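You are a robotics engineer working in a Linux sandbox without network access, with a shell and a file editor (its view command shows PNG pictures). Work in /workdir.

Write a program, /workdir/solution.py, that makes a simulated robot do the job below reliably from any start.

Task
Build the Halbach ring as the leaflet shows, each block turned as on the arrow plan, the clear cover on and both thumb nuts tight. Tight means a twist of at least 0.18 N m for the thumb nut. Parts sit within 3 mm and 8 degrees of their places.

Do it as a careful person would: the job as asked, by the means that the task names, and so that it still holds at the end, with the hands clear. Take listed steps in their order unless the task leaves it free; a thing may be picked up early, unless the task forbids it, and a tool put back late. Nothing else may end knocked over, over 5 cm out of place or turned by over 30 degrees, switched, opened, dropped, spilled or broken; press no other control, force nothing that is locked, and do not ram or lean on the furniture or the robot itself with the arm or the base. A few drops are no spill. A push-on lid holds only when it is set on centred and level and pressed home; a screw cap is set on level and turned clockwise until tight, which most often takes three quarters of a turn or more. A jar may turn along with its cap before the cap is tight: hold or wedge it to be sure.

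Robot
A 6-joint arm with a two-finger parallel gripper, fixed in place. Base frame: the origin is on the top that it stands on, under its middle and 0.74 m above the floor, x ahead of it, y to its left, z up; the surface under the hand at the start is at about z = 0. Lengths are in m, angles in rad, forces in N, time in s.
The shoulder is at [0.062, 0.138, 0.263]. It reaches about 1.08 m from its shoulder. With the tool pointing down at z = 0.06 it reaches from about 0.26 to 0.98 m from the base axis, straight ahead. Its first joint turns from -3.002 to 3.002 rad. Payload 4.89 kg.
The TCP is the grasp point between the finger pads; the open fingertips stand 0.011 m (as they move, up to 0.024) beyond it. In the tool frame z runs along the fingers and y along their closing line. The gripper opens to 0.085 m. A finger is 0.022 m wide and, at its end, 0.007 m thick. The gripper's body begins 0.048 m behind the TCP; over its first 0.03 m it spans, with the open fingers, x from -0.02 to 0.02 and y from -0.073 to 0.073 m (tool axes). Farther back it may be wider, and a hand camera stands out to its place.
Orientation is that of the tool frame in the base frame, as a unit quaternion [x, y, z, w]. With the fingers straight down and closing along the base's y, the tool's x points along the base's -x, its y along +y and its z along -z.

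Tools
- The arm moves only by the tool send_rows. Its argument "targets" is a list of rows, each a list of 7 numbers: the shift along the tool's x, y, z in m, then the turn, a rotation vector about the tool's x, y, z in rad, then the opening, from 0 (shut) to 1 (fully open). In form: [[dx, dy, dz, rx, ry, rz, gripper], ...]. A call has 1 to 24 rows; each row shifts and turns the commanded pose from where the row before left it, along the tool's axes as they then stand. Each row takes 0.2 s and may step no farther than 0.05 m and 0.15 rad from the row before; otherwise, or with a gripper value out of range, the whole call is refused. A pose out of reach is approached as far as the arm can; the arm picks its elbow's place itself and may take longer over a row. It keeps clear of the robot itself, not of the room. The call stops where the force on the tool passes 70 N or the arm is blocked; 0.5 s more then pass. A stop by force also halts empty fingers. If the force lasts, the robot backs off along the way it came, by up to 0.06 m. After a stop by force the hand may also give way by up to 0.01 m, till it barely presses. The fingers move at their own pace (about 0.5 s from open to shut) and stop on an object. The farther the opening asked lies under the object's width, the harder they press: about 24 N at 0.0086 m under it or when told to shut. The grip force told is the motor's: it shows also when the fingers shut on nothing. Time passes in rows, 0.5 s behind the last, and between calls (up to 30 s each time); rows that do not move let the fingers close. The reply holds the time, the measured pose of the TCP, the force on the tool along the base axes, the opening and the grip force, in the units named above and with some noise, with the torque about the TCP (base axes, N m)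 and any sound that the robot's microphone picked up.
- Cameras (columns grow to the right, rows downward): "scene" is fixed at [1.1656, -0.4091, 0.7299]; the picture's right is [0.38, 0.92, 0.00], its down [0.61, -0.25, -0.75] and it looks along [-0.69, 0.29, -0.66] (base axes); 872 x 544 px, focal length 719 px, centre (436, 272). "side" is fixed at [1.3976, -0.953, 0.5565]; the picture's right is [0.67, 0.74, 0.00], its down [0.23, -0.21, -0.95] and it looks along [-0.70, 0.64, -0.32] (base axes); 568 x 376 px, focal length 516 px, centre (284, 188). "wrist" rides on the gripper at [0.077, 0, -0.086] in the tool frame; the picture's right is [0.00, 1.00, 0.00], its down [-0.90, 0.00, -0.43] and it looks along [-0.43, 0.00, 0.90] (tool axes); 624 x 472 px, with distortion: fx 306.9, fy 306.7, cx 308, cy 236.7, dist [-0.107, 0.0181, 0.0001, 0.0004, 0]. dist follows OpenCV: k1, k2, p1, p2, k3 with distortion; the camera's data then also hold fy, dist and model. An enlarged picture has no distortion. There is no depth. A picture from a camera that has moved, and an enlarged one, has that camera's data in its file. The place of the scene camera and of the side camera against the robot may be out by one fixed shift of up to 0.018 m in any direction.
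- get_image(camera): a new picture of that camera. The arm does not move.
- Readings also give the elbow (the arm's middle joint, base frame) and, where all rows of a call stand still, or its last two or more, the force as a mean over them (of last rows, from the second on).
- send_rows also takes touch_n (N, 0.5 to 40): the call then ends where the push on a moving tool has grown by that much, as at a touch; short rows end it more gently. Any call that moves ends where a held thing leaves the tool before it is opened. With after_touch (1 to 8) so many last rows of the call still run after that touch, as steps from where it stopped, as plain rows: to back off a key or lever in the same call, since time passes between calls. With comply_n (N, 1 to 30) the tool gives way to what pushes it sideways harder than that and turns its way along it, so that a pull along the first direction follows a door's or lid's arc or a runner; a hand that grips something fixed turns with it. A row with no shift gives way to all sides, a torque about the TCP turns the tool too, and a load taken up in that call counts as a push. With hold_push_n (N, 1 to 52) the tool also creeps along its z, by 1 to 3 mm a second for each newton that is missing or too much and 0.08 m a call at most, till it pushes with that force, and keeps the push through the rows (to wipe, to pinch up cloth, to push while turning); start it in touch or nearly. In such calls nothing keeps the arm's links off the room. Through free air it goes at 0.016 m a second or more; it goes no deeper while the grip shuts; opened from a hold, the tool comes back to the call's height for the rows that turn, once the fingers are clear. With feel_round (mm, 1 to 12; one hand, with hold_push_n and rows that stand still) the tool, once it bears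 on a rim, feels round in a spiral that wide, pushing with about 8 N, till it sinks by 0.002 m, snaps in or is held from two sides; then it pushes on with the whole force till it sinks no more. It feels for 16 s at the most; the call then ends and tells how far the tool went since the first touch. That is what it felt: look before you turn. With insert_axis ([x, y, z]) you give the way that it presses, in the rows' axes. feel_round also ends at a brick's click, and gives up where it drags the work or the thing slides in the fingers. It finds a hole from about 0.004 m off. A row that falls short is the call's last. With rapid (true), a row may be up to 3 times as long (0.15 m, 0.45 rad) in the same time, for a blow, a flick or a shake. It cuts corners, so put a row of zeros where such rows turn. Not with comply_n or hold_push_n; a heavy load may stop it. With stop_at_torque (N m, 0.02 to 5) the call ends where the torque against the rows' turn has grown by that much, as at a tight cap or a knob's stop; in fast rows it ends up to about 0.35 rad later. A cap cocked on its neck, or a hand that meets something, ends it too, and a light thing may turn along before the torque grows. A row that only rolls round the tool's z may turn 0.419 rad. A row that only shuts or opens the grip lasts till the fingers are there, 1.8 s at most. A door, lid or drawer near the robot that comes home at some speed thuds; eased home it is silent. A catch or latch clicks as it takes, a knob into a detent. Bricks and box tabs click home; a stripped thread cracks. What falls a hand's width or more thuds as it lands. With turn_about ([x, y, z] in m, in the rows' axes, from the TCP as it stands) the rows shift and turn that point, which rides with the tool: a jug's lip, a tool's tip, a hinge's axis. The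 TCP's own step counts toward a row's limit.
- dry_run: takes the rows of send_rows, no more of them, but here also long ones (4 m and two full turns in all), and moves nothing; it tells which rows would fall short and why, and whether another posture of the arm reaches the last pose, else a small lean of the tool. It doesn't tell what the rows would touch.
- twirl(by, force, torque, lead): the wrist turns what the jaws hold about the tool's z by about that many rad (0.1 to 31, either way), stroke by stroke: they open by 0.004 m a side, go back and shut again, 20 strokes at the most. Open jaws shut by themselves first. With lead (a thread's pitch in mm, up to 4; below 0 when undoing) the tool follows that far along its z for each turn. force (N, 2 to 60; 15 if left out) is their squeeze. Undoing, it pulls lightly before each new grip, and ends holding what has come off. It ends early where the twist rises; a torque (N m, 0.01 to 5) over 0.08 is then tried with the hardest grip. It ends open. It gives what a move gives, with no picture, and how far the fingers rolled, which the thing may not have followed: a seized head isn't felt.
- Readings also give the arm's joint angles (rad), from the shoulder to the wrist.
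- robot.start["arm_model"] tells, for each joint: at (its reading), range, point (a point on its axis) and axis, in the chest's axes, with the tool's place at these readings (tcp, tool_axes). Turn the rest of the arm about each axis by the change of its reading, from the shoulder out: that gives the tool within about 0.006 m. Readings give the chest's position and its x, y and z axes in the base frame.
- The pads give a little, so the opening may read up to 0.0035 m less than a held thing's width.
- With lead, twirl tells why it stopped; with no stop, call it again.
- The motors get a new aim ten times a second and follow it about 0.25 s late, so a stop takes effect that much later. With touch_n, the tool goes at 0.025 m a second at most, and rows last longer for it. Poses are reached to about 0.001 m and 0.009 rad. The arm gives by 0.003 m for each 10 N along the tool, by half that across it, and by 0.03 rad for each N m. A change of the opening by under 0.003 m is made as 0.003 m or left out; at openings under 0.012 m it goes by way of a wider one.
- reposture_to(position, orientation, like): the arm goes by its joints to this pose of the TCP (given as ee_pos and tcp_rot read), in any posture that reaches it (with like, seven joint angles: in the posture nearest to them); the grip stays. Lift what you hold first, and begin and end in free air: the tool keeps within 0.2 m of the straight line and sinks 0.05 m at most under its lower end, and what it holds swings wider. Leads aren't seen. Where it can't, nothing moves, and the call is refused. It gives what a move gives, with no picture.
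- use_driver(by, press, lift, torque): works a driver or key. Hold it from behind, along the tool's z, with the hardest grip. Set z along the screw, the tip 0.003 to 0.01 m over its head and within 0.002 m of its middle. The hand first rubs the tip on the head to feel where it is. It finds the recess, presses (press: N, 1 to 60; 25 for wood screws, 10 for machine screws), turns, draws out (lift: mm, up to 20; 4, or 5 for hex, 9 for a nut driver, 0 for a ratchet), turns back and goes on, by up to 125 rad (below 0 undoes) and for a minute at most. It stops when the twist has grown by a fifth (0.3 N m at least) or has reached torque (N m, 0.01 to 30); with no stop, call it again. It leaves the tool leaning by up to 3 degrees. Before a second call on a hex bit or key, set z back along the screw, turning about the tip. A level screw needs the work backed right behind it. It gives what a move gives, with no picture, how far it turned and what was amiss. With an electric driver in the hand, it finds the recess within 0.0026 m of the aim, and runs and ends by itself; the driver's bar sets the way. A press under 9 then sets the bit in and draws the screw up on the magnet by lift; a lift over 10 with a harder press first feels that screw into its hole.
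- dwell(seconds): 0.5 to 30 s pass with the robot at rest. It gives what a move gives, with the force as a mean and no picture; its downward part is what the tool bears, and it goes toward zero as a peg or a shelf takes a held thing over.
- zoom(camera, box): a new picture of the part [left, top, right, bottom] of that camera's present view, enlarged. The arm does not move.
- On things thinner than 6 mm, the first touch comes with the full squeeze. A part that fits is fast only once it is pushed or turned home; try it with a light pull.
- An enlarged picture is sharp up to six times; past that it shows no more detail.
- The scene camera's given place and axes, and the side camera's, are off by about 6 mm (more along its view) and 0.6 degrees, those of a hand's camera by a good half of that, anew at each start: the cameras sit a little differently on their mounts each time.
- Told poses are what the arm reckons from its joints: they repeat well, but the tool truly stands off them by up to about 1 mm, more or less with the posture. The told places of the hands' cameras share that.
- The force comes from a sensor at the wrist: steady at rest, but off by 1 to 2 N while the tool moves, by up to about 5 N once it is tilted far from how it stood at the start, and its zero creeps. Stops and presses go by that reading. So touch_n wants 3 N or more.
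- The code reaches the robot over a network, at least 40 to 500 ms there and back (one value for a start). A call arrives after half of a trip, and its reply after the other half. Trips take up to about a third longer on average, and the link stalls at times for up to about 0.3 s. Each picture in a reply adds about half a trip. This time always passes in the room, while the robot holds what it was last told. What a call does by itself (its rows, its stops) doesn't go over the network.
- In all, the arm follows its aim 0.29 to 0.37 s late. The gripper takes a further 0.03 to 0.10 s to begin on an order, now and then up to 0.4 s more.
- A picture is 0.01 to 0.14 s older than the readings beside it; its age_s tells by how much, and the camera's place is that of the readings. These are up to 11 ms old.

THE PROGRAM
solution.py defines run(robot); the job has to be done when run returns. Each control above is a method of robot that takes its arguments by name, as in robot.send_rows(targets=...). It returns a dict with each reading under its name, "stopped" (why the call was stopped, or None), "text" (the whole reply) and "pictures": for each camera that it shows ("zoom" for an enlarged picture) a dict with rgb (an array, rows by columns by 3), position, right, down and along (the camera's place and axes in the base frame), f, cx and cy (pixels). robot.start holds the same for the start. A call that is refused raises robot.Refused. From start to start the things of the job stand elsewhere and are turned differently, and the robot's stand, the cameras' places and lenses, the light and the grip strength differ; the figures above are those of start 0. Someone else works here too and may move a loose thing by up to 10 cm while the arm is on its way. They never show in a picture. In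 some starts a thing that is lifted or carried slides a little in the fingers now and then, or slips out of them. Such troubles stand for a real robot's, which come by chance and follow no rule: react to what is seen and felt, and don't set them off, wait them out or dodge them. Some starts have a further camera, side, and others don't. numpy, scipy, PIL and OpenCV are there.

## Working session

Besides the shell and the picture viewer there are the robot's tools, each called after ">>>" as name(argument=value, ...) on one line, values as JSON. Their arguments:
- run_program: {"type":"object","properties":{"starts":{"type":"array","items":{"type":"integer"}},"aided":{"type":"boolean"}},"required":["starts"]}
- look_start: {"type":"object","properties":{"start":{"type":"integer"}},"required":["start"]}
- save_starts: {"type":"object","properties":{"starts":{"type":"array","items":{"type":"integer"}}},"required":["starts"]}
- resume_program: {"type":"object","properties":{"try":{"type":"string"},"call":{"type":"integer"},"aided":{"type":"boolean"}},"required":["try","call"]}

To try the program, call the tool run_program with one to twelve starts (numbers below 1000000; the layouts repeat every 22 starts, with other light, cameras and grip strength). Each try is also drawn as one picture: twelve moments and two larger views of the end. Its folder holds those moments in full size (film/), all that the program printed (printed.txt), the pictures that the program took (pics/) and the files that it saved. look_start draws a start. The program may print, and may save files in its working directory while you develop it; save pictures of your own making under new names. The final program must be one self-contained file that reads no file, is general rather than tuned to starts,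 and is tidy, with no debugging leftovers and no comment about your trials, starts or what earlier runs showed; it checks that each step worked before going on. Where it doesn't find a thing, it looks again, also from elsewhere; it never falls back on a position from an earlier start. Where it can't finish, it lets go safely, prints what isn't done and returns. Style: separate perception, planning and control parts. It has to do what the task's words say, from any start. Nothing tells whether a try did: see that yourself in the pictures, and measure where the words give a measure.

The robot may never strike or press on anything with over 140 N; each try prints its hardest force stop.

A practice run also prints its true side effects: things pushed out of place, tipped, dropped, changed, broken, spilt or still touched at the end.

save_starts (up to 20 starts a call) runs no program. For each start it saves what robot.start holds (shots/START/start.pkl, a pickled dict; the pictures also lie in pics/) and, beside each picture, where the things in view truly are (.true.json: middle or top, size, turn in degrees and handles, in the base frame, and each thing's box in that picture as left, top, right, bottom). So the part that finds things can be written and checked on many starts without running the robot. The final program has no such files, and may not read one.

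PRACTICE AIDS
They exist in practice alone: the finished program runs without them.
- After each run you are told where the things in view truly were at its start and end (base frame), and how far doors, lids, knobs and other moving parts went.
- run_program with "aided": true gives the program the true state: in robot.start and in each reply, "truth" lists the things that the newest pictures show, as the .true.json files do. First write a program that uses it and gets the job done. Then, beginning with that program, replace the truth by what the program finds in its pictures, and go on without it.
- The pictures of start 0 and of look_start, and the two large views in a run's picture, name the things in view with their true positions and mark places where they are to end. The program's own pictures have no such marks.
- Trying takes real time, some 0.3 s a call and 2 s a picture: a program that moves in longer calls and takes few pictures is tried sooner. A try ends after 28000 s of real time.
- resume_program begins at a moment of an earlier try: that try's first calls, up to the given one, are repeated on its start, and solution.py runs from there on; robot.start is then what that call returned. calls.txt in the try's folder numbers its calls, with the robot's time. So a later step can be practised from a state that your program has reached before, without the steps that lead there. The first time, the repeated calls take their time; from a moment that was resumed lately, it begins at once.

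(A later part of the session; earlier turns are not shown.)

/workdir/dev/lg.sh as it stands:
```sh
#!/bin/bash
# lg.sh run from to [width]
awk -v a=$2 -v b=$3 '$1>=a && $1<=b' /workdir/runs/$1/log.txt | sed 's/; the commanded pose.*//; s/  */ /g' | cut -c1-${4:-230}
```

>>> run_program(starts=[10,11,13,14,15,16,17,18,19,2,5,8], aided=true)

```text
start 10: the program ran to its end; ended at 139 s after 86 calls; force stops 0; side effects: none; picture: runs/019_start10/film.png
truly, at the start (base frame, m): ring base middle [0.473, -0.248, 0.029], turned -180.0 degrees; arrow block middle [0.486, -0.029, 0.016], turned -145.0 degrees; arrow block middle [0.868, -0.313, 0.016], turned -47.0 degrees; arrow block middle [0.706, -0.048, 0.016], turned 8.0 degrees; arrow block middle [0.642, -0.099, 0.016], turned 158.0 degrees; arrow block middle [0.82, -0.1, 0.016], turned -7.0 degrees; arrow block middle [0.641, -0.301, 0.016], turned 154.0 degrees; arrow block middle [0.702, -0.378, 0.016], turned -129.0 degrees; arrow block middle [0.861, -0.174, 0.016], turned -19.0 degrees; clear cover middle [0.242, -0.212, 0.014], turned -93.0 degrees; thumb nut middle [0.365, -0.045, 0.008], turned 136.0 degrees; thumb nut middle [0.11, -0.332, 0.008], turned 97.0 degrees
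truly, at the end (base frame, m): ring base middle [0.473, -0.248, 0.029], turned -180.0 degrees; arrow block middle [0.481, -0.072, 0.016], turned -45.0 degrees; arrow block middle [0.868, -0.313, 0.016], turned -47.0 degrees; arrow block middle [0.706, -0.048, 0.016], turned 8.0 degrees; arrow block middle [0.642, -0.099, 0.016], turned 158.0 degrees; arrow block middle [0.82, -0.1, 0.016], turned -7.0 degrees; arrow block middle [0.473, -0.203, 0.03], turned -180.0 degrees; arrow block middle [0.702, -0.378, 0.016], turned -129.0 degrees; arrow block middle [0.861, -0.174, 0.016], turned -19.0 degrees; clear cover middle [0.242, -0.212, 0.014], turned -93.0 degrees; thumb nut middle [0.365, -0.045, 0.008], turned 136.0 degrees; thumb nut middle [0.11, -0.332, 0.008], turned 97.0 degrees
Setback: the block slipped out of the fingers.
Setback: a move was stopped: the arm fell short of its aim.
Setback: a move was stopped: the arm fell short of its aim.
Setback: a move was stopped: the arm fell short of its aim.
Setback: a move was stopped: the arm fell short of its aim.
Setback: a move was stopped: the arm fell short of its aim.
Setback: a move was stopped: the arm fell short of its aim.
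Giving up: a move was stopped: the arm fell short of its aim.
The hand could not be withdrawn: a move was stopped: the arm fell short of its aim.
Not done: 7 block(s), 1 cover(s), 2 nut(s) still to be fitted.
JUDGE blocks ok 1/8 worst [343.7 135. ] cover [240.0] nuts [(219.5, 0.008), (283.6, 0.008)]

start 11: the program ran to its end; ended at 610 s after 318 calls; force stops 0; side effects: none; picture: runs/019_start11/film.png
truly, at the start (base frame, m): ring base middle [0.524, 0.135, 0.029], turned -133.0 degrees; arrow block middle [0.695, 0.24, 0.016], turned -55.0 degrees; arrow block middle [0.497, 0.48, 0.016], turned -101.0 degrees; arrow block middle [0.586, 0.371, 0.016], turned -114.0 degrees; arrow block middle [0.578, 0.303, 0.016], turned 121.0 degrees; arrow block middle [0.722, 0.289, 0.016], turned -17.0 degrees; arrow block middle [0.657, 0.364, 0.016], turned 128.0 degrees; arrow block middle [0.687, 0.451, 0.016], turned -19.0 degrees; arrow block middle [0.49, 0.332, 0.016], turned -1.0 degrees; clear cover middle [0.331, -0.033, 0.014], turned -29.0 degrees; thumb nut middle [0.342, 0.198, 0.008], turned -5.0 degrees; thumb nut middle [0.21, -0.148, 0.008], turned 127.0 degrees
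truly, at the end (base frame, m): ring base middle [0.523, 0.135, 0.029], turned -134.0 degrees; arrow block middle [0.586, 0.129, 0.03], turned -44.0 degrees; arrow block middle [0.569, 0.168, 0.03], turned 46.0 degrees; arrow block middle [0.492, 0.087, 0.03], turned 45.0 degrees; arrow block middle [0.529, 0.184, 0.03], turned 136.0 degrees; arrow block middle [0.571, 0.089, 0.03], turned -134.0 degrees; arrow block middle [0.532, 0.071, 0.03], turned 137.0 degrees; arrow block middle [0.49, 0.166, 0.03], turned -134.0 degrees; arrow block middle [0.474, 0.126, 0.03], turned -44.0 degrees; clear cover middle [0.53, 0.127, 0.06], turned 46.0 degrees; thumb nut middle [0.466, 0.06, 0.059], turned -51.0 degrees; thumb nut middle [0.595, 0.196, 0.059], turned -144.0 degrees; arrow plan middle [0.903, 0.095, 0.133], turned -137.0 degrees; leaflet middle [0.574, -0.224, 0.133], turned -138.0 degrees
Setback: the block slipped out of the fingers.
Setback: the block slipped out of the fingers.
The ring is built and both nuts are tight.
JUDGE blocks ok 8/8 worst [1.3 1. ] cover [1.1] nuts [(1.2, 0.059), (0.6, 0.059)]

start 13: the program ran to its end; ended at 517 s after 306 calls; force stops 0; side effects: none; picture: runs/019_start13/film.png
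truly, at the start (base frame, m): ring base middle [0.433, -0.252, 0.029], turned 31.0 degrees; arrow block middle [0.544, -0.117, 0.016], turned 14.0 degrees; arrow block middle [0.241, -0.044, 0.016], turned 81.0 degrees; arrow block middle [0.516, -0.068, 0.016], turned -90.0 degrees; arrow block middle [0.497, 0.056, 0.016], turned -75.0 degrees; arrow block middle [0.335, 0.035, 0.016], turned 118.0 degrees; arrow block middle [0.36, 0.083, 0.016], turned -67.0 degrees; arrow block middle [0.574, -0.038, 0.016], turned -75.0 degrees; arrow block middle [0.248, -0.107, 0.016], turned 95.0 degrees; clear cover middle [0.758, -0.408, 0.014], turned -57.0 degrees; thumb nut middle [0.508, -0.414, 0.008], turned -105.0 degrees; thumb nut middle [0.68, -0.135, 0.008], turned 125.0 degrees
truly, at the end (base frame, m): ring base middle [0.433, -0.251, 0.029], turned 31.0 degrees; arrow block middle [0.413, -0.297, 0.03], turned -59.0 degrees; arrow block middle [0.476, -0.214, 0.03], turned -149.0 degrees; arrow block middle [0.373, -0.229, 0.03], turned 121.0 degrees; arrow block middle [0.482, -0.257, 0.03], turned 121.0 degrees; arrow block middle [0.379, -0.271, 0.03], turned -149.0 degrees; arrow block middle [0.399, -0.194, 0.03], turned 31.0 degrees; arrow block middle [0.442, -0.188, 0.03], turned -59.0 degrees; arrow block middle [0.456, -0.291, 0.03], turned 31.0 degrees; clear cover middle [0.428, -0.242, 0.06], turned -149.0 degrees; thumb nut middle [0.508, -0.195, 0.059], turned -47.0 degrees; thumb nut middle [0.347, -0.291, 0.059], turned 138.0 degrees
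The ring is built and both nuts are tight.
JUDGE blocks ok 8/8 worst [1.3 0. ] cover [0.5] nuts [(1.1, 0.059), (0.3, 0.059)]

start 14: the program ran to its end; ended at 552 s after 302 calls; force stops 0; side effects: none; picture: runs/019_start14/film.png
truly, at the start (base frame, m): ring base middle [0.497, -0.334, 0.029], turned 1.0 degrees; arrow block middle [0.682, -0.316, 0.016], turned 119.0 degrees; arrow block middle [0.666, -0.242, 0.016], turned -143.0 degrees; arrow block middle [0.792, -0.058, 0.016], turned 98.0 degrees; arrow block middle [0.468, -0.165, 0.016], turned -177.0 degrees; arrow block middle [0.91, -0.16, 0.016], turned -75.0 degrees; arrow block middle [0.772, -0.274, 0.016], turned 176.0 degrees; arrow block middle [0.34, -0.243, 0.016], turned -62.0 degrees; arrow block middle [0.82, -0.299, 0.016], turned 89.0 degrees; clear cover middle [0.224, -0.228, 0.014], turned -94.0 degrees; thumb nut middle [0.065, -0.299, 0.008], turned 125.0 degrees; thumb nut middle [0.446, -0.117, 0.008], turned -148.0 degrees
truly, at the end (base frame, m): ring base middle [0.496, -0.334, 0.029], turned 1.0 degrees; arrow block middle [0.456, -0.285, 0.03], turned 91.0 degrees; arrow block middle [0.535, -0.283, 0.03], turned -88.0 degrees; arrow block middle [0.495, -0.268, 0.03], turned 2.0 degrees; arrow block middle [0.552, -0.323, 0.03], turned -179.0 degrees; arrow block middle [0.44, -0.325, 0.03], turned -179.0 degrees; arrow block middle [0.536, -0.363, 0.03], turned 91.0 degrees; arrow block middle [0.457, -0.364, 0.03], turned -88.0 degrees; arrow block middle [0.498, -0.38, 0.03], turned 1.0 degrees; clear cover middle [0.496, -0.324, 0.06], turned 1.0 degrees; thumb nut middle [0.402, -0.326, 0.059], turned 149.0 degrees; thumb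 nut middle [0.59, -0.322, 0.059], turned -122.0 degrees; leaflet middle [0.269, -0.57, 0.133], turned 179.0 degrees; arrow plan middle [0.677, -0.561, 0.133], turned -179.0 degrees
The ring is built and both nuts are tight.
JUDGE blocks ok 8/8 worst [1.2 1. ] cover [0.2] nuts [(0.4, 0.059), (0.4, 0.059)]

start 15: the program ran to its end; ended at 487 s after 283 calls; force stops 0; side effects: none; picture: runs/019_start15/film.png
truly, at the start (base frame, m): ring base middle [0.509, -0.277, 0.029], turned 176.0 degrees; arrow block middle [0.726, -0.212, 0.016], turned 42.0 degrees; arrow block middle [0.802, -0.374, 0.016], turned -87.0 degrees; arrow block middle [0.687, -0.285, 0.016], turned -23.0 degrees; arrow block middle [0.582, -0.075, 0.016], turned 176.0 degrees; arrow block middle [0.629, 0.004, 0.016], turned -144.0 degrees; arrow block middle [0.792, -0.305, 0.016], turned -157.0 degrees; arrow block middle [0.712, -0.095, 0.016], turned -159.0 degrees; arrow block middle [0.442, -0.049, 0.016], turned -27.0 degrees; clear cover middle [0.276, -0.28, 0.014], turned -92.0 degrees; thumb nut middle [0.352, -0.097, 0.008], turned -170.0 degrees; thumb nut middle [0.165, -0.244, 0.008], turned 50.0 degrees; leaflet middle [0.306, -0.524, 0.133], turned -179.0 degrees; arrow plan middle [0.726, -0.507, 0.133], turned 177.0 degrees
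truly, at the end (base frame, m): ring base middle [0.508, -0.277, 0.029], turned 176.0 degrees; arrow block middle [0.452, -0.283, 0.03], turned -5.0 degrees; arrow block middle [0.55, -0.251, 0.03], turned 86.0 degrees; arrow block middle [0.563, -0.291, 0.03], turned -5.0 degrees; arrow block middle [0.504, -0.343, 0.03], turned 175.0 degrees; arrow block middle [0.465, -0.323, 0.03], turned 85.0 degrees; arrow block middle [0.512, -0.232, 0.03], turned 176.0 degrees; arrow block middle [0.544, -0.329, 0.03], turned -95.0 degrees; arrow block middle [0.471, -0.245, 0.03], turned -94.0 degrees; clear cover middle [0.508, -0.287, 0.06], turned -4.0 degrees; thumb nut middle [0.414, -0.28, 0.059], turned 168.0 degrees; thumb nut middle [0.601, -0.294, 0.059], turned 131.0 degrees; arrow plan middle [0.726, -0.507, 0.133], turned 177.0 degrees; leaflet middle [0.306, -0.524, 0.133], turned -179.0 degrees
The ring is built and both nuts are tight.
JUDGE blocks ok 8/8 worst [1.2 1. ] cover [0.7] nuts [(0.6, 0.059), (0.5, 0.059)]

start 16: the program ran to its end; ended at 544 s after 310 calls; force stops 0; side effects: none; picture: runs/019_start16/film.png
truly, at the start (base frame, m): ring base middle [0.54, 0.082, 0.029], turned -138.0 degrees; arrow block middle [0.67, 0.232, 0.016], turned -64.0 degrees; arrow block middle [0.571, 0.265, 0.016], turned 123.0 degrees; arrow block middle [0.765, 0.203, 0.016], turned 30.0 degrees; arrow block middle [0.402, 0.271, 0.016], turned 89.0 degrees; arrow block middle [0.797, 0.419, 0.016], turned -148.0 degrees; arrow block middle [0.543, 0.317, 0.016], turned 145.0 degrees; arrow block middle [0.762, 0.351, 0.016], turned -157.0 degrees; arrow block middle [0.378, 0.313, 0.016], turned 66.0 degrees; clear cover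 middle [0.335, -0.054, 0.014], turned -47.0 degrees; thumb nut middle [0.335, 0.116, 0.008], turned 114.0 degrees; thumb nut middle [0.319, -0.261, 0.008], turned -62.0 degrees
truly, at the end (base frame, m): ring base middle [0.541, 0.082, 0.029], turned -138.0 degrees; arrow block middle [0.603, 0.072, 0.03], turned -48.0 degrees; arrow block middle [0.55, 0.131, 0.03], turned 132.0 degrees; arrow block middle [0.492, 0.077, 0.03], turned -48.0 degrees; arrow block middle [0.589, 0.112, 0.03], turned 42.0 degrees; arrow block middle [0.585, 0.033, 0.03], turned -138.0 degrees; arrow block middle [0.544, 0.018, 0.03], turned 132.0 degrees; arrow block middle [0.51, 0.116, 0.03], turned -138.0 degrees; arrow block middle [0.506, 0.037, 0.03], turned 42.0 degrees; clear cover middle [0.547, 0.074, 0.06], turned 42.0 degrees; thumb nut middle [0.478, 0.012, 0.059], turned 96.0 degrees; thumb nut middle [0.617, 0.138, 0.059], turned -18.0 degrees; arrow plan middle [0.834, 0.078, 0.133], turned -135.0 degrees; leaflet middle [0.597, -0.222, 0.133], turned -135.0 degrees
Setback: the block slipped out of the fingers.
Setback: the cover slipped out of the fingers.
The ring is built and both nuts are tight.
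JUDGE blocks ok 8/8 worst [1. 0.] cover [0.9] nuts [(0.4, 0.059), (0.8, 0.059)]

start 17: the program ran to its end; ended at 471 s after 291 calls; force stops 0; side effects: none; picture: runs/019_start17/film.png
truly, at the start (base frame, m): ring base middle [0.485, -0.281, 0.029], turned -175.0 degrees; arrow block middle [0.511, -0.095, 0.016], turned 5.0 degrees; arrow block middle [0.363, -0.133, 0.016], turned -62.0 degrees; arrow block middle [0.764, -0.287, 0.016], turned -43.0 degrees; arrow block middle [0.734, -0.225, 0.016], turned -40.0 degrees; arrow block middle [0.665, -0.366, 0.016], turned 155.0 degrees; arrow block middle [0.69, -0.209, 0.016], turned 1.0 degrees; arrow block middle [0.608, -0.104, 0.016], turned -10.0 degrees; arrow block middle [0.705, -0.108, 0.016], turned 1.0 degrees; clear cover middle [0.237, -0.253, 0.014], turned -84.0 degrees; thumb nut middle [0.238, -0.407, 0.008], turned 118.0 degrees; thumb nut middle [0.017, -0.325, 0.008], turned 54.0 degrees; leaflet middle [0.237, -0.55, 0.133], turned -177.0 degrees
truly, at the end (base frame, m): ring base middle [0.485, -0.281, 0.029], turned -175.0 degrees; arrow block middle [0.541, -0.285, 0.03], turned 5.0 degrees; arrow block middle [0.442, -0.255, 0.03], turned -84.0 degrees; arrow block middle [0.43, -0.296, 0.03], turned 5.0 degrees; arrow block middle [0.48, -0.235, 0.03], turned -175.0 degrees; arrow block middle [0.491, -0.346, 0.03], turned -175.0 degrees; arrow block middle [0.521, -0.247, 0.03], turned 95.0 degrees; arrow block middle [0.528, -0.326, 0.03], turned -85.0 degrees; arrow block middle [0.45, -0.334, 0.03], turned 96.0 degrees; clear cover middle [0.486, -0.29, 0.06], turned 5.0 degrees; thumb nut middle [0.392, -0.299, 0.059], turned 142.0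 degrees; thumb nut middle [0.579, -0.282, 0.059], turned 108.0 degrees; arrow plan middle [0.758, -0.526, 0.133], turned 176.0 degrees
Setback: the fingers closed to 0.009 m, which is not the block's width.
The ring is built and both nuts are tight.
JUDGE blocks ok 8/8 worst [1.4 1. ] cover [1.0] nuts [(0.3, 0.059), (0.9, 0.059)]

start 18: the program ran to its end; ended at 596 s after 290 calls; force stops 0; side effects: none; picture: runs/019_start18/film.png
truly, at the start (base frame, m): ring base middle [0.426, -0.318, 0.029], turned -86.0 degrees; arrow block middle [0.708, -0.172, 0.016], turned 15.0 degrees; arrow block middle [0.864, -0.319, 0.016], turned -160.0 degrees; arrow block middle [0.62, -0.236, 0.016], turned -111.0 degrees; arrow block middle [0.678, -0.104, 0.016], turned -81.0 degrees; arrow block middle [0.795, -0.41, 0.016], turned 52.0 degrees; arrow block middle [0.693, -0.358, 0.016], turned 67.0 degrees; arrow block middle [0.658, -0.297, 0.016], turned -39.0 degrees; arrow block middle [0.59, -0.304, 0.016], turned -116.0 degrees; clear cover middle [0.194, -0.338, 0.014], turned -92.0 degrees; thumb nut middle [0.082, -0.25, 0.008], turned 16.0 degrees; thumb nut middle [0.356, -0.081, 0.008], turned -78.0 degrees; leaflet middle [0.264, -0.571, 0.133], turned -178.0 degrees; arrow plan middle [0.663, -0.553, 0.133], turned 179.0 degrees
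truly, at the end (base frame, m): ring base middle [0.426, -0.318, 0.029], turned -86.0 degrees; arrow block middle [0.398, -0.359, 0.03], turned 4.0 degrees; arrow block middle [0.478, -0.354, 0.03], turned -176.0 degrees; arrow block middle [0.394, -0.281, 0.03], turned -176.0 degrees; arrow block middle [0.38, -0.321, 0.03], turned -86.0 degrees; arrow block middle [0.432, -0.261, 0.03], turned 94.0 degrees; arrow block middle [0.439, -0.373, 0.03], turned 94.0 degrees; arrow block middle [0.473, -0.275, 0.03], turned 4.0 degrees; arrow block middle [0.491, -0.313, 0.03], turned -86.0 degrees; clear cover middle [0.436, -0.317, 0.06], turned -86.0 degrees; thumb nut middle [0.442, -0.411, 0.059], turned 61.0 degrees; thumb nut middle [0.429, -0.223, 0.059], turned -47.0 degrees; leaflet middle [0.264, -0.571, 0.133], turned -178.0 degrees; arrow plan middle [0.663, -0.553, 0.133], turned 179.0 degrees
The ring is built and both nuts are tight.
JUDGE blocks ok 8/8 worst [1.4 0. ] cover [0.3] nuts [(0.5, 0.059), (0.7, 0.059)]

start 19: the program ran to its end; ended at 453 s after 287 calls; force stops 0; side effects: none; picture: runs/019_start19/film.png
truly, at the start (base frame, m): ring base middle [0.445, 0.057, 0.029], turned -135.0 degrees; arrow block middle [0.671, 0.127, 0.016], turned -79.0 degrees; arrow block middle [0.426, 0.248, 0.016], turned -76.0 degrees; arrow block middle [0.693, 0.249, 0.016], turned 119.0 degrees; arrow block middle [0.59, 0.005, 0.016], turned 76.0 degrees; arrow block middle [0.493, 0.366, 0.016], turned -88.0 degrees; arrow block middle [0.591, 0.335, 0.016], turned -84.0 degrees; arrow block middle [0.554, -0.068, 0.016], turned -131.0 degrees; arrow block middle [0.598, 0.175, 0.016], turned 54.0 degrees; clear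 cover middle [0.289, -0.176, 0.014], turned -38.0 degrees; thumb nut middle [0.299, 0.16, 0.008], turned 170.0 degrees; thumb nut middle [0.251, 0.085, 0.008], turned 125.0 degrees; leaflet middle [0.519, -0.281, 0.133], turned -136.0 degrees; arrow plan middle [0.822, 0.057, 0.133], turned -138.0 degrees
truly, at the end (base frame, m): ring base middle [0.445, 0.056, 0.029], turned -135.0 degrees; arrow block middle [0.508, 0.049, 0.03], turned -45.0 degrees; arrow block middle [0.413, 0.089, 0.03], turned -135.0 degrees; arrow block middle [0.452, 0.105, 0.03], turned 134.0 degrees; arrow block middle [0.413, 0.01, 0.03], turned 45.0 degrees; arrow block middle [0.396, 0.049, 0.03], turned -45.0 degrees; arrow block middle [0.452, -0.007, 0.03], turned 135.0 degrees; arrow block middle [0.492, 0.01, 0.03], turned -135.0 degrees; arrow block middle [0.492, 0.088, 0.03], turned 45.0 degrees; clear cover middle [0.452, 0.049, 0.06], turned 45.0 degrees; thumb nut middle [0.385, -0.017, 0.059], turned 127.0 degrees; thumb nut middle [0.519, 0.115, 0.059], turned 142.0 degrees; arrow plan middle [0.822, 0.057, 0.133], turned -138.0 degrees; leaflet middle [0.519, -0.281, 0.133], turned -136.0 degrees
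The ring is built and both nuts are tight.
JUDGE blocks ok 8/8 worst [0.9 1. ] cover [0.1] nuts [(0.8, 0.059), (0.6, 0.059)]

start 2: the program ran to its end; ended at 781 s after 444 calls; force stops 0; side effects: none; picture: runs/019_start2/film.png
truly, at the start (base frame, m): ring base middle [0.27, -0.504, 0.029], turned -90.0 degrees; arrow block middle [-0.001, -0.368, 0.016], turned -86.0 degrees; arrow block middle [0.18, -0.126, 0.016], turned 51.0 degrees; arrow block middle [0.232, -0.263, 0.016], turned 136.0 degrees; arrow block middle [0.346, -0.311, 0.016], turned -17.0 degrees; arrow block middle [0.076, -0.468, 0.016], turned 164.0 degrees; arrow block middle [0.366, -0.247, 0.016], turned 61.0 degrees; arrow block middle [0.081, -0.29, 0.016], turned 76.0 degrees; arrow block middle [0.233, -0.191, 0.016], turned 170.0 degrees; clear cover middle [0.209, -0.779, 0.014], turned 3.0 degrees; thumb nut middle [0.114, -0.658, 0.008], turned 124.0 degrees; thumb nut middle [0.084, -0.516, 0.008], turned -86.0 degrees; arrow plan middle [0.504, -0.232, 0.133], turned -90.0 degrees
truly, at the end (base frame, m): ring base middle [0.27, -0.504, 0.029], turned -90.0 degrees; arrow block middle [0.223, -0.505, 0.03], turned -90.0 degrees; arrow block middle [0.279, -0.561, 0.03], turned 90.0 degrees; arrow block middle [0.241, -0.544, 0.03], turned 0.0 degrees; arrow block middle [0.319, -0.465, 0.03], turned 0.0 degrees; arrow block middle [0.241, -0.465, 0.03], turned 180.0 degrees; arrow block middle [0.279, -0.448, 0.03], turned 90.0 degrees; arrow block middle [0.319, -0.544, 0.03], turned -180.0 degrees; arrow block middle [0.336, -0.505, 0.03], turned -90.0 degrees; clear cover middle [0.28, -0.505, 0.06], turned 90.0 degrees; thumb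 nut middle [0.279, -0.41, 0.059], turned 58.0 degrees; thumb nut middle [0.084, -0.516, 0.008], turned -86.0 degrees; arrow plan middle [0.504, -0.232, 0.133], turned -90.0 degrees; leaflet middle [0.502, -0.69, 0.133], turned -92.0 degrees
Setback: the nut slipped out of the fingers.
Setback: the nut did not go into its seat.
Setback: the nut has slid too far in the fingers.
Setback: the nut has slid too far in the fingers.
Setback: the nut slipped out of the fingers.
Setback: the nut has slid too far in the fingers.
Setback: the nut does not come tight.
Giving up: the nut does not come tight.
Not done: 2 nut(s) still to be fitted.
JUDGE blocks ok 8/8 worst [1.4 0. ] cover [1.0] nuts [(1.0, 0.059), (218.5, 0.008)]

start 5: the program ran to its end; ended at 492 s after 301 calls; force stops 0; side effects: none; picture: runs/019_start5/film.png
truly, at the start (base frame, m): ring base middle [0.477, -0.149, 0.029], turned 15.0 degrees; arrow block middle [0.671, -0.292, 0.016], turned -180.0 degrees; arrow block middle [0.741, -0.142, 0.016], turned -108.0 degrees; arrow block middle [0.68, -0.159, 0.016], turned 39.0 degrees; arrow block middle [0.431, -0.382, 0.016], turned -58.0 degrees; arrow block middle [0.64, -0.36, 0.016], turned 133.0 degrees; arrow block middle [0.482, -0.308, 0.016], turned -37.0 degrees; arrow block middle [0.693, -0.217, 0.016], turned -1.0 degrees; arrow block middle [0.848, -0.375, 0.016], turned -94.0 degrees; clear cover middle [0.183, -0.299, 0.014], turned -86.0 degrees; thumb nut middle [0.264, -0.115, 0.008], turned 145.0 degrees; thumb nut middle [0.331, -0.332, 0.008], turned 27.0 degrees; leaflet middle [0.221, -0.555, 0.133], turned 177.0 degrees
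truly, at the end (base frame, m): ring base middle [0.476, -0.149, 0.029], turned 15.0 degrees; arrow block middle [0.419, -0.153, 0.03], turned -165.0 degrees; arrow block middle [0.425, -0.111, 0.03], turned 105.0 degrees; arrow block middle [0.459, -0.085, 0.03], turned 15.0 degrees; arrow block middle [0.445, -0.188, 0.03], turned -75.0 degrees; arrow block middle [0.522, -0.167, 0.03], turned 105.0 degrees; arrow block middle [0.488, -0.193, 0.03], turned 15.0 degrees; arrow block middle [0.501, -0.091, 0.03], turned -75.0 degrees; arrow block middle [0.528, -0.125, 0.03], turned -165.0 degrees; clear cover middle [0.474, -0.139, 0.06], turned 15.0 degrees; thumb nut middle [0.564, -0.115, 0.059], turned -173.0 degrees; thumb nut middle [0.383, -0.163, 0.059], turned 20.0 degrees
Setback: the block slipped out of the fingers.
The ring is built and both nuts are tight.
JUDGE blocks ok 8/8 worst [0.9 0. ] cover [0.7] nuts [(0.2, 0.059), (0.8, 0.059)]

start 8: the program ran to its end; ended at 632 s after 361 calls; force stops 0; side effects: none; picture: runs/019_start8/film.png
truly, at the start (base frame, m): ring base middle [0.538, -0.163, 0.029], turned 172.0 degrees; arrow block middle [0.78, 0.048, 0.016], turned -100.0 degrees; arrow block middle [0.527, 0.025, 0.016], turned -70.0 degrees; arrow block middle [0.652, 0.091, 0.016], turned 62.0 degrees; arrow block middle [0.394, -0.312, 0.016], turned -131.0 degrees; arrow block middle [0.541, -0.323, 0.016], turned -68.0 degrees; arrow block middle [0.861, -0.11, 0.016], turned 81.0 degrees; arrow block middle [0.699, -0.164, 0.016], turned 69.0 degrees; arrow block middle [0.754, -0.122, 0.016], turned 56.0 degrees; clear cover middle [0.288, -0.152, 0.014], turned -69.0 degrees; thumb nut middle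 [0.145, -0.23, 0.008], turned -143.0 degrees; thumb nut middle [0.078, -0.283, 0.008], turned 134.0 degrees; arrow plan middle [0.811, -0.44, 0.133], turned -177.0 degrees; leaflet middle [0.321, -0.471, 0.133], turned -179.0 degrees
truly, at the end (base frame, m): ring base middle [0.522, -0.159, 0.029], turned 172.0 degrees; arrow block middle [0.465, -0.161, 0.03], turned -9.0 degrees; arrow block middle [0.513, -0.224, 0.03], turned 172.0 degrees; arrow block middle [0.576, -0.177, 0.03], turned -8.0 degrees; arrow block middle [0.554, -0.213, 0.03], turned -98.0 degrees; arrow block middle [0.488, -0.124, 0.03], turned -98.0 degrees; arrow block middle [0.529, -0.114, 0.03], turned 172.0 degrees; arrow block middle [0.566, -0.136, 0.03], turned 82.0 degrees; arrow block middle [0.476, -0.202, 0.03], turned 81.0 degrees; clear cover middle [0.521, -0.169, 0.06], turned -8.0 degrees; thumb nut middle [0.428, -0.155, 0.059], turned -1.0 degrees; thumb nut middle [0.614, -0.183, 0.059], turned -162.0 degrees; arrow plan middle [0.811, -0.44, 0.133], turned -177.0 degrees; leaflet middle [0.321, -0.471, 0.133], turned -179.0 degrees
Setback: the nut did not go into its seat.
The ring is built and both nuts are tight.
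JUDGE blocks ok 8/8 worst [1.1 1. ] cover [0.4] nuts [(0.9, 0.059), (1.1, 0.059)]
```

```bash
cd /workdir; dev/lg.sh 019_start10 36 66 260 | grep -v "base fit\|track_base\|zoom$"
```

```text
 36 67 12 measure_seated block [472.5 -201.9 30.0 y-90.0 t0.0] [472.5 -257.9 0.0 y-180.0 t0.0] -> ([472.2 -202.1 31.0 y-89.8 t0.0] True)
 36 67 12 is_seated block 6 -> True
 36 67 12 > fit block
 36 67 12 choose_grasp block[486.8 -27.5 16.0 y-55.7 t0.0] -> (grasp[486.8 -27.5 43.3 y124.3 t180.0] n5)
 37 69 12 send_rows 5 [486.6 -26.9 117.1] q7 0.60 F [0.1, -0.5, 0.2] Tz 0.01 gap 0.0341 0.0 
 38 69 12 map b(860,-175) b(643,-100) c(239,-210) b(708,-48) b(868,-315) b(822,-101) n(109,-329) b(701,-379) b(486,-29) n(364,-44)
 38 69 12 measure_loose block[485.8 -29.3 16.0 y-55.0 t0.0] -> (block[485.4 -29.0 16.0 y-55.4 t0.0] 0.8929)
 38 69 12 choose_grasp block[485.4 -29.0 16.0 y-55.4 t0.0] -> (grasp[485.4 -29.0 43.3 y124.6 t180.0] ([485.4 -29.0 118.3 y124.6 t180.0]))
 39 71 12 send_rows 2 [484.7 -28.9 71. ] q7 0.58 F [-0.6, 0.1, 0.2] Tz 0.02 gap 0.0341 0.1 
 40 73 12 send_rows 7 {'touch_n': 4.0} [485.1 -29.4 42.5] q7 0.58 F [-0.1, 0.4, 0.5] Tz 0.02 gap 0.0341 0.1 
 41 74 12 send_rows 1 [485.1 -29.4 42.6] q7 0.58 F [0.0, 0.7, 0.6] Tz 0.02 gap 0.02 26.8 
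 42 76 12 send_rows 10 [482.5 -91.7 106.5] q7 0.57 F [0.5, -0.2, 0.2] Tz 0.01 gap 0.0079 0.1 stopped in row 6: the held thing left the tool
 42 76 12 PRINT Setback: the block slipped out of the fingers.
 42 76 12 > recover 
 43 77 12 send_rows 4 [471. -63.2 239.9] q7 0.70 F [-0.3, 0.5, -0.6] Tz 0.0 gap 0.0851 0.1 
 44 77 14 map b(860,-175) b(868,-315) n(109,-329) b(701,-379) n(364,-44) b(705,-49) b(479,-76) b(819,-102) b(641,-99) c(238,-212)
 44 77 14 > fit block
 44 77 14 choose_grasp block[479.0 -76.3 16.0 y-2.9 t0.0] -> (grasp[479.0 -76.3 43.3 y87.1 t180.0] n4)
 45 80 14 send_rows 4 [479.3 -76.5 118.4] q7 1.12 F [0.3, 0.3, 0.5] Tz 0.02 gap 0.0341 0.1 
 46 80 14 map b(860,-175) b(868,-315) n(109,-329) b(701,-379) n(364,-44) b(705,-49) b(819,-102) b(641,-99) c(238,-212) b(479,-76,z10,t90)
 46 80 14 measure_loose block[479.2 -75.9 10.0 y0.0 t90.0] -> (block[479.1 -74.9 10.0 y-2.3 t90.0] 0.75)
 46 80 15 choose_grasp block[479.1 -74.9 10.0 y-2.3 t90.0] -> (grasp[479.1 -74.9 29.1 y-2.3 t180.0]SHIFT[0.0 0.0 10.0 y0.0 t90.0] n11)
 47 84 15 send_rows 11 [478.9 -75.1 105.1] q7 2.68 F [-0.4, 0.6, 0.1] Tz 0.01 gap 0.044 0.0 
 48 84 15 map b(860,-175) b(868,-315) n(109,-329) b(701,-379) n(364,-44) b(705,-49) b(819,-102) b(641,-99) c(238,-212) b(479,-76,z10,t90)
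 48 84 15 measure_loose block[478.8 -76.4 10.0 y-2.9 t90.0] -> (block[478.9 -74.8 10.0 y-2.4 t90.0] 0.8571)
 48 84 16 choose_grasp block[478.9 -74.8 10.0 y-2.4 t90.0] -> (grasp[478.9 -74.8 29.1 y-2.4 t180.0]SHIFT[0.0 0.0 10.0 y0.0 t90.0] ([478.9 -74.8 105.0 y-2.4 t180.0]))
 49 87 16 send_rows 2 [478.9 -74.9 57.3] q7 2.69 F [0.2, 0.6, 0.6] Tz 0.03 gap 0.044 0.0 
 50 89 16 send_rows 8 {'touch_n': 4.0} [479.1 -74.7 28.9] q7 2.69 F [1.2, 0.4, 0.0] Tz 0.02 gap 0.044 0.0 
 51 90 16 send_rows 1 [479.1 -74.6 28.8] q7 2.69 F [0.8, 0.4, 0.1] Tz 0.01 gap 0.0317 25.3 
 51 90 16 > set_down (([0.0 0.0 10.0 y0.0 t90.0] 1))
 52 94 17 send_rows 9 [479.8 -74.8 89.4] q7 2.12 F [-0.3, 1.0, -0.4] Tz 0.03 gap 0.0317 25.4 
 53 94 17 measure_held block[0.0 0.0 19.2 y-0.0 t90.0] -> ([-3.0 0.1 23.7 y0.4 t90.1] 0.7857)
 54 95 17 send_rows 1 [482.4 -73.4 45.7] q7 2.14 F [0.2, 0.3, 0.6] Tz 0.02 gap 0.0317 25.5 
 55 97 17 send_rows 5 {'touch_n': 3.0} [482.2 -73.4 29.9] q7 2.14 F [0.2, 0.7, -0.9] Tz 0.02 gap 0.0317 25.5 
 56 98 17 send_rows 1 [482.2 -73.4 29.8] q7 2.14 F [0.0, 0.5, 0.1] Tz 0.03 gap 0.0416 0.2 
 57 99 17 send_rows 2 [484.3 -71.4 104.7] q7 2.14 F [0.8, 0.3, -0.6] Tz 0.0 gap 0.0416 0.0 
 58 99 17 map b(860,-175) b(868,-315) n(109,-329) b(701,-379) n(364,-44) b(705,-49) b(819,-102) b(641,-99) c(238,-212) b(482,-72,z10,t90)
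 58 99 17 measure_loose block[481.6 -71.8 10.0 y30.0 t90.0] -> (block[482.0 -73.2 10.0 y30.3 t90.0] 0.875)
 58 99 17 set_down -> block[482.0 -73.2 10.0 y30.3 t90.0]
 58 99 18 choose_grasp block[482.0 -73.2 10.0 y30.3 t90.0] -> (grasp[476.2 -63.4 24.5 y120.3 t138.7]SHIFT[0.0 0.0 16.0 y0.0 t0.0] n15)
 59 104 18 send_rows 15 [451.3 -21. 81.1] q7 0.85 F [1.2, 1.0, -0.4] Tz -0.13 gap 0.0323 0.0 
 60 104 18 map b(860,-175) b(868,-315) n(109,-329) b(701,-379) b(705,-49) b(819,-102) b(641,-99) c(238,-212) b(479,-67) n(363,-49)
 60 104 19 measure_loose block[478.8 -67.5 16.0 y30.7 t0.0] -> (block[482.7 -74.3 9.3 y29.9 t87.9] 1)
 60 104 20 choose_grasp block[482.7 -74.3 9.3 y29.9 t87.9] -> (grasp[488.4 -84.2 26.8 y119.9 t138.7]SHIFT[0.0 0.0 16.0 y0.0 t0.0] n15)
 61 110 20 send_rows 15 [ 512.8 -127.3 83. ] q7 0.27 F [0.6, -0.2, 0.8] Tz 0.09 gap 0.0323 0.2 
 62 110 20 map b(860,-175) b(868,-315) n(109,-329) b(701,-379) b(705,-49) b(819,-102) b(641,-99) c(238,-212) n(363,-49) b(481,-73,z10,t90)
 62 110 20 measure_loose block[481.3 -73.1 10.0 y31.4 t90.0] -> (block[482.2 -73.4 10.0 y29.9 t90.0] 0.9048)
 62 110 21 choose_grasp block[482.2 -73.4 10.0 y29.9 t90.0] -> (grasp[489.9 -86.7 24.5 y119.9 t138.7]SHIFT[0.0 0.0 16.0 y0.0 t0.0] n5)
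 63 112 21 send_rows 2 [ 499.3 -103.1 45.8] q7 0.29 F [0.7, -0.6, 0.2] Tz 0.08 gap 0.0323 0.0 
 64 115 21 send_rows 8 {'touch_n': 4.0} [490.4 -86.9 25. ] q7 0.30 F [0.3, -0.8, 1.0] Tz 0.05 gap 0.0323 0.1 stopped in row 8: the force on the tool changed by as much as was asked; the commanded pos 
 65 116 21 send_rows 1 [490.4 -87.4 25.4] q7 0.30 F [0.5, -1.7, 3.3] Tz 0.08 gap 0.02 26.2 
 65 116 21 > set_down (([0.0 0.0 16.0 y0.0 t0.0] 0))
 66 121 21 send_rows 17 [472.3 -62.7 91.7] q7 0.37 F [1.0, 0.4, -1.6] Tz -0.08 gap 0.02 26.3 
```

View /workdir/runs/019_start10/film.png

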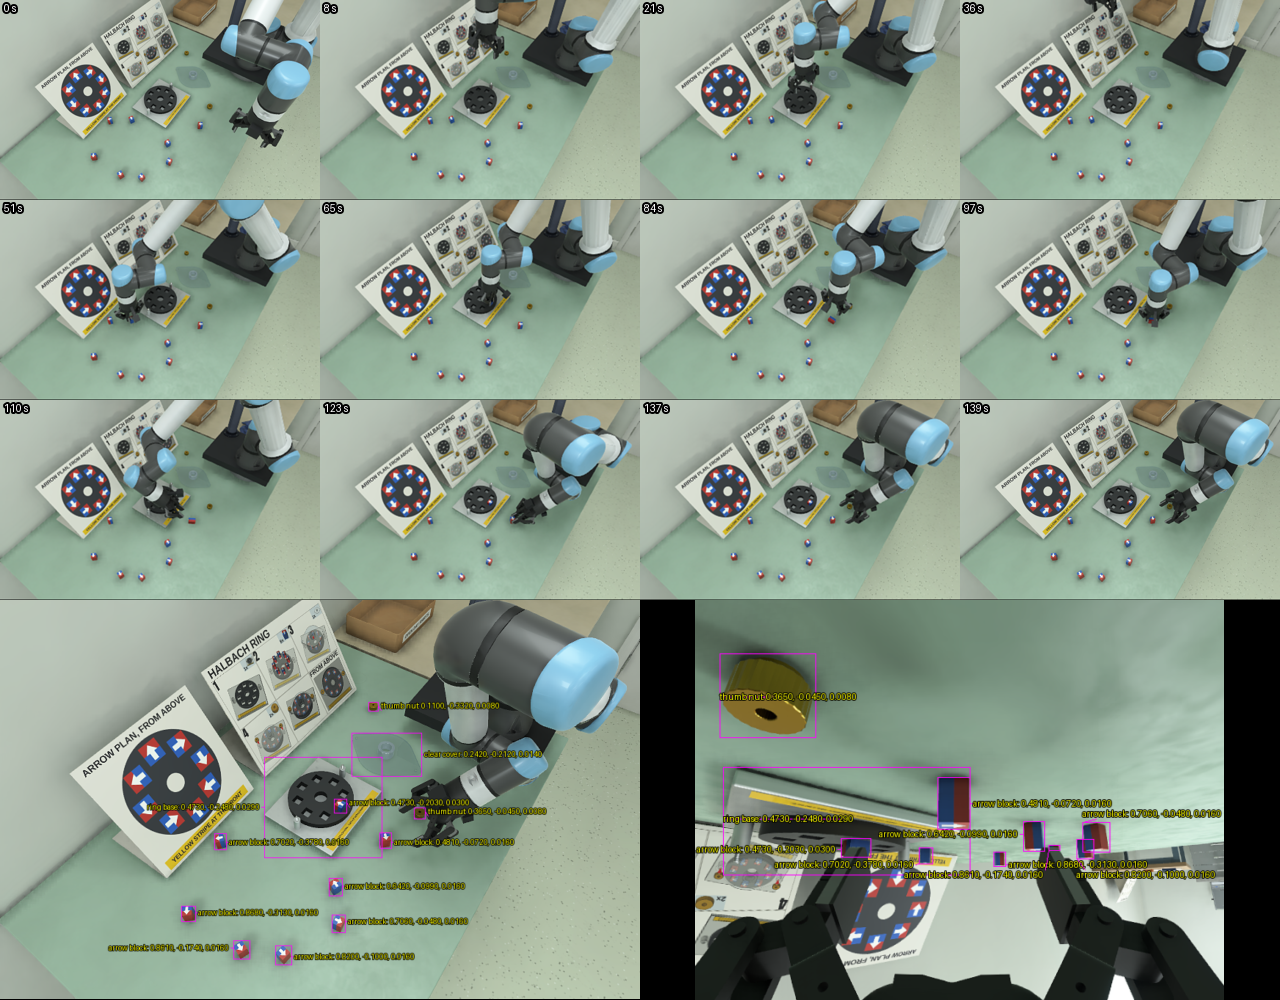

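```bash
cd /workdir; dev/lg.sh 019_start10 66 80 330 | grep -v "base fit\|track_base\|zoom$"; grep -h "out of reach" runs/019_start10/log.txt | head -3 | cut -c100-500; cat runs/019_start10/calls.txt | sed -n 66,76p | cut -c1-250
```

```text
 66 121 21 send_rows 17 [472.3 -62.7 91.7] q7 0.37 F [1.0, 0.4, -1.6] Tz -0.08 gap 0.02 26.3 
 67 121 21 measure_held block[2.0 0.0 21.0 y90.0 t131.3] -> ([0.0 -0.1 23.5 y90.2 t133.1] 0.8214)
 68 122 21 send_rows 1 [470.2 -61.2 43.9] q7 0.38 F [0.9, 0.7, -2.1] Tz -0.11 gap 0.02 26.4 
 69 123 21 send_rows 4 {'touch_n': 3.0} [470.5 -61.3 32.4] q7 0.38 F [1.2, 0.5, -0.4] Tz -0.09 gap 0.02 26.8 stopped in row 4: the force on the tool changed by as much as was asked; the commanded pos 
 70 124 21 send_rows 1 [470.5 -61.3 32.3] q7 0.38 F [1.1, 0.9, -1.3] Tz -0.13 gap 0.0288 0.1 
 71 126 21 send_rows 2 [444.9 -35.3 67.1] q7 0.45 F [1.0, -0.2, -1.7] Tz -0.05 gap 0.0288 0.2 out of reach, approached as far as the arm can: row 2 (row 2: the arm would meet the robot's body; short by 0.025 m and 0.0 rad) 
 71 126 21 PRINT Setback: a move was stopped: the arm fell short of its aim.
 71 126 21 > recover 
 72 127 21 send_rows 1 [444.9 -35.3 67.1] q7 0.45 F [0.6, -0.3, -1.7] Tz -0.02 gap 0.0381 0.1 
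 73 128 21 send_rows 2 [444.9 -35.3 67.1] q7 0.45 F [1.0, 0.0, -1.4] Tz -0.09 gap 0.0381 0.0 out of reach, approached as far as the arm can: row 1 (row 1: the arm would meet the robot's body; short by 0.038 m and 0.0 rad) 
 73 128 21 PRINT Setback: a move was stopped: the arm fell short of its aim.
 73 128 21 > recover 
 74 129 21 send_rows 1 [444.9 -35.3 67.1] q7 0.45 F [1.0, -0.1, -1.5] Tz -0.08 gap 0.0469 0.1 
 75 130 21 send_rows 2 [444.9 -35.3 67.1] q7 0.45 F [0.8, 0.0, -1.6] Tz -0.05 gap 0.0469 0.0 out of reach, approached as far as the arm can: row 1 (row 1: the arm would meet the robot's body; short by 0.038 m and 0.0 rad) 
 75 130 21 PRINT Setback: a move was stopped: the arm fell short of its aim.
 75 130 21 > recover 
 76 131 21 send_rows 1 [444.9 -35.3 67.1] q7 0.45 F [0.7, 0.0, -1.6] Tz -0.05 gap 0.0561 0.1 
 77 132 21 send_rows 2 [444.9 -35.3 67.1] q7 0.45 F [0.4, 0.1, -1.7] Tz -0.03 gap 0.0561 0.0 out of reach, approached as far as the arm can: row 1 (row 1: the arm would meet the robot's body; short by 0.038 m and 0.0 rad) 
 77 132 21 PRINT Setback: a move was stopped: the arm fell short of its aim.
 77 132 21 > recover 
 78 133 21 send_rows 1 [444.9 -35.3 67.1] q7 0.45 F [0.9, -0.2, -1.4] Tz -0.04 gap 0.0651 0.1 
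 79 134 22 send_rows 2 [444.9 -35.3 67.1] q7 0.45 F [0.9, 0.0, -1.6] Tz -0.06 gap 0.0651 0.0 out of reach, approached as far as the arm can: row 1 (row 1: the arm would meet the robot's body; short by 0.038 m and 0.0 rad) 
 79 134 22 PRINT Setback: a move was stopped: the arm fell short of its aim.
 79 134 22 > recover 
 80 135 22 send_rows 1 [444.9 -35.3 67.1] q7 0.45 F [1.1, 0.2, -1.3] Tz -0.1 gap 0.0739 0.1 
288 0.2  out of reach, approached as far as the arm can: row 2 (row 2: the arm would meet the robot's body; short by 0.025 m and 0.0 rad) 
81 0.0  out of reach, approached as far as the arm can: row 1 (row 1: the arm would meet the robot's body; short by 0.038 m and 0.0 rad) 
69 0.0  out of reach, approached as far as the arm can: row 1 (row 1: the arm would meet the robot's body; short by 0.038 m and 0.0 rad) 
66 120.6 s send_rows
67 120.6 s zoom
68 121.7 s send_rows
69 123.3 s send_rows
70 124.4 s send_rows
71 125.6 s send_rows
72 126.7 s send_rows
73 127.7 s send_rows
74 128.9 s send_rows
75 129.8 s send_rows
76 131.0 s send_rows
```

```bash
cd /workdir; grep -n "PRINT" runs/019_start2/log.txt | cut -c1-90; dev/lg.sh 019_start2 150 222 175 | grep -v "base fit\|track_base\|zoom$" | sed -n '/fit nut/,$p'
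```

```text
458:217   346   24 PRINT Setback: the nut slipped out of the fingers.
534:260   431   26 PRINT Setback: the nut did not go into its seat.
586:289   485   27 PRINT Setback: the nut has slid too far in the fingers.
638:318   535   29 PRINT Setback: the nut has slid too far in the fingers.
645:321   540   29 PRINT Setback: the nut slipped out of the fingers.
704:355   607   31 PRINT Setback: the nut has slid too far in the fingers.
808:438   776   33 PRINT Setback: the nut does not come tight.
809:438   776   33 PRINT Giving up: the nut does not come tight.
813:441   780   33 PRINT Not done: 2 nut(s) still to be fitted.
211 336 23 > fit nut
211 336 23 choose_grasp nut[114.9 -658.4 8.0 y0.0 t0.0] -> (grasp[114.9 -658.4 27.3 y-157.5 t180.0] n8)
212 339 23 send_rows 8 [ 114. -658.5 103.1] q7 -2.08 F [-0.3, 0.5, 0.0] Tz -0.01 gap 0.0403 0.0 
213 339 24 map n(83,-513,z13,t90) n(115,-658)
213 339 24 measure_loose nut[114.7 -658.3 8.0 y0.0 t0.0] -> (nut[114.2 -658.5 8.0 y0.0 t0.0] 0.8298)
213 339 24 choose_grasp nut[114.2 -658.5 8.0 y0.0 t0.0] -> (grasp[114.2 -658.5 27.3 y-157.5 t180.0] n5)
214 341 24 send_rows 2 [ 113.7 -658. 56.1] q7 -2.08 F [0.0, 0.6, -0.3] Tz 0.0 gap 0.0403 0.0 
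215 343 24 send_rows 8 {'touch_n': 4.0} [ 113.9 -658.4 28.4] q7 -2.08 F [0.1, 0.2, 0.1] Tz 0.0 gap 0.0403 0.0 
216 344 24 send_rows 1 [ 113.9 -658.4 28.5] q7 -2.08 F [0.3, 0.2, 0.5] Tz -0.01 gap 0.0256 32.7 
217 346 24 send_rows 10 [ 135.7 -624.6 105.7] q7 -2.16 F [-0.3, 0.8, -0.3] Tz -0.02 gap 0.0151 0.3 stopped in row 5: the held thing left the tool
217 346 24 PRINT Setback: the nut slipped out of the fingers.
217 346 24 > recover 
218 346 24 dry every row is in reach
218 346 24 reaches -> True
219 348 24 send_rows 4 [ 107.6 -636.4 240.4] q7 -2.10 F [-0.5, 0.9, 0.1] Tz -0.03 gap 0.0851 0.1 
220 348 24 map n(83,-513,z13,t90) n(86,-601)
220 348 24 > fit nut
221 348 24 dry every row is in reach
221 348 24 reaches -> True
221 348 24 choose_grasp nut[86.1 -600.7 8.0 y0.0 t0.0] -> (grasp[86.1 -600.7 27.3 y-135.0 t180.0] n6)
222 351 24 send_rows 6 [ 86.4 -600.2 102.4] q7 -2.54 F [0.0, 0.5, 0.1] Tz 0.0 gap 0.0396 0.1 
```

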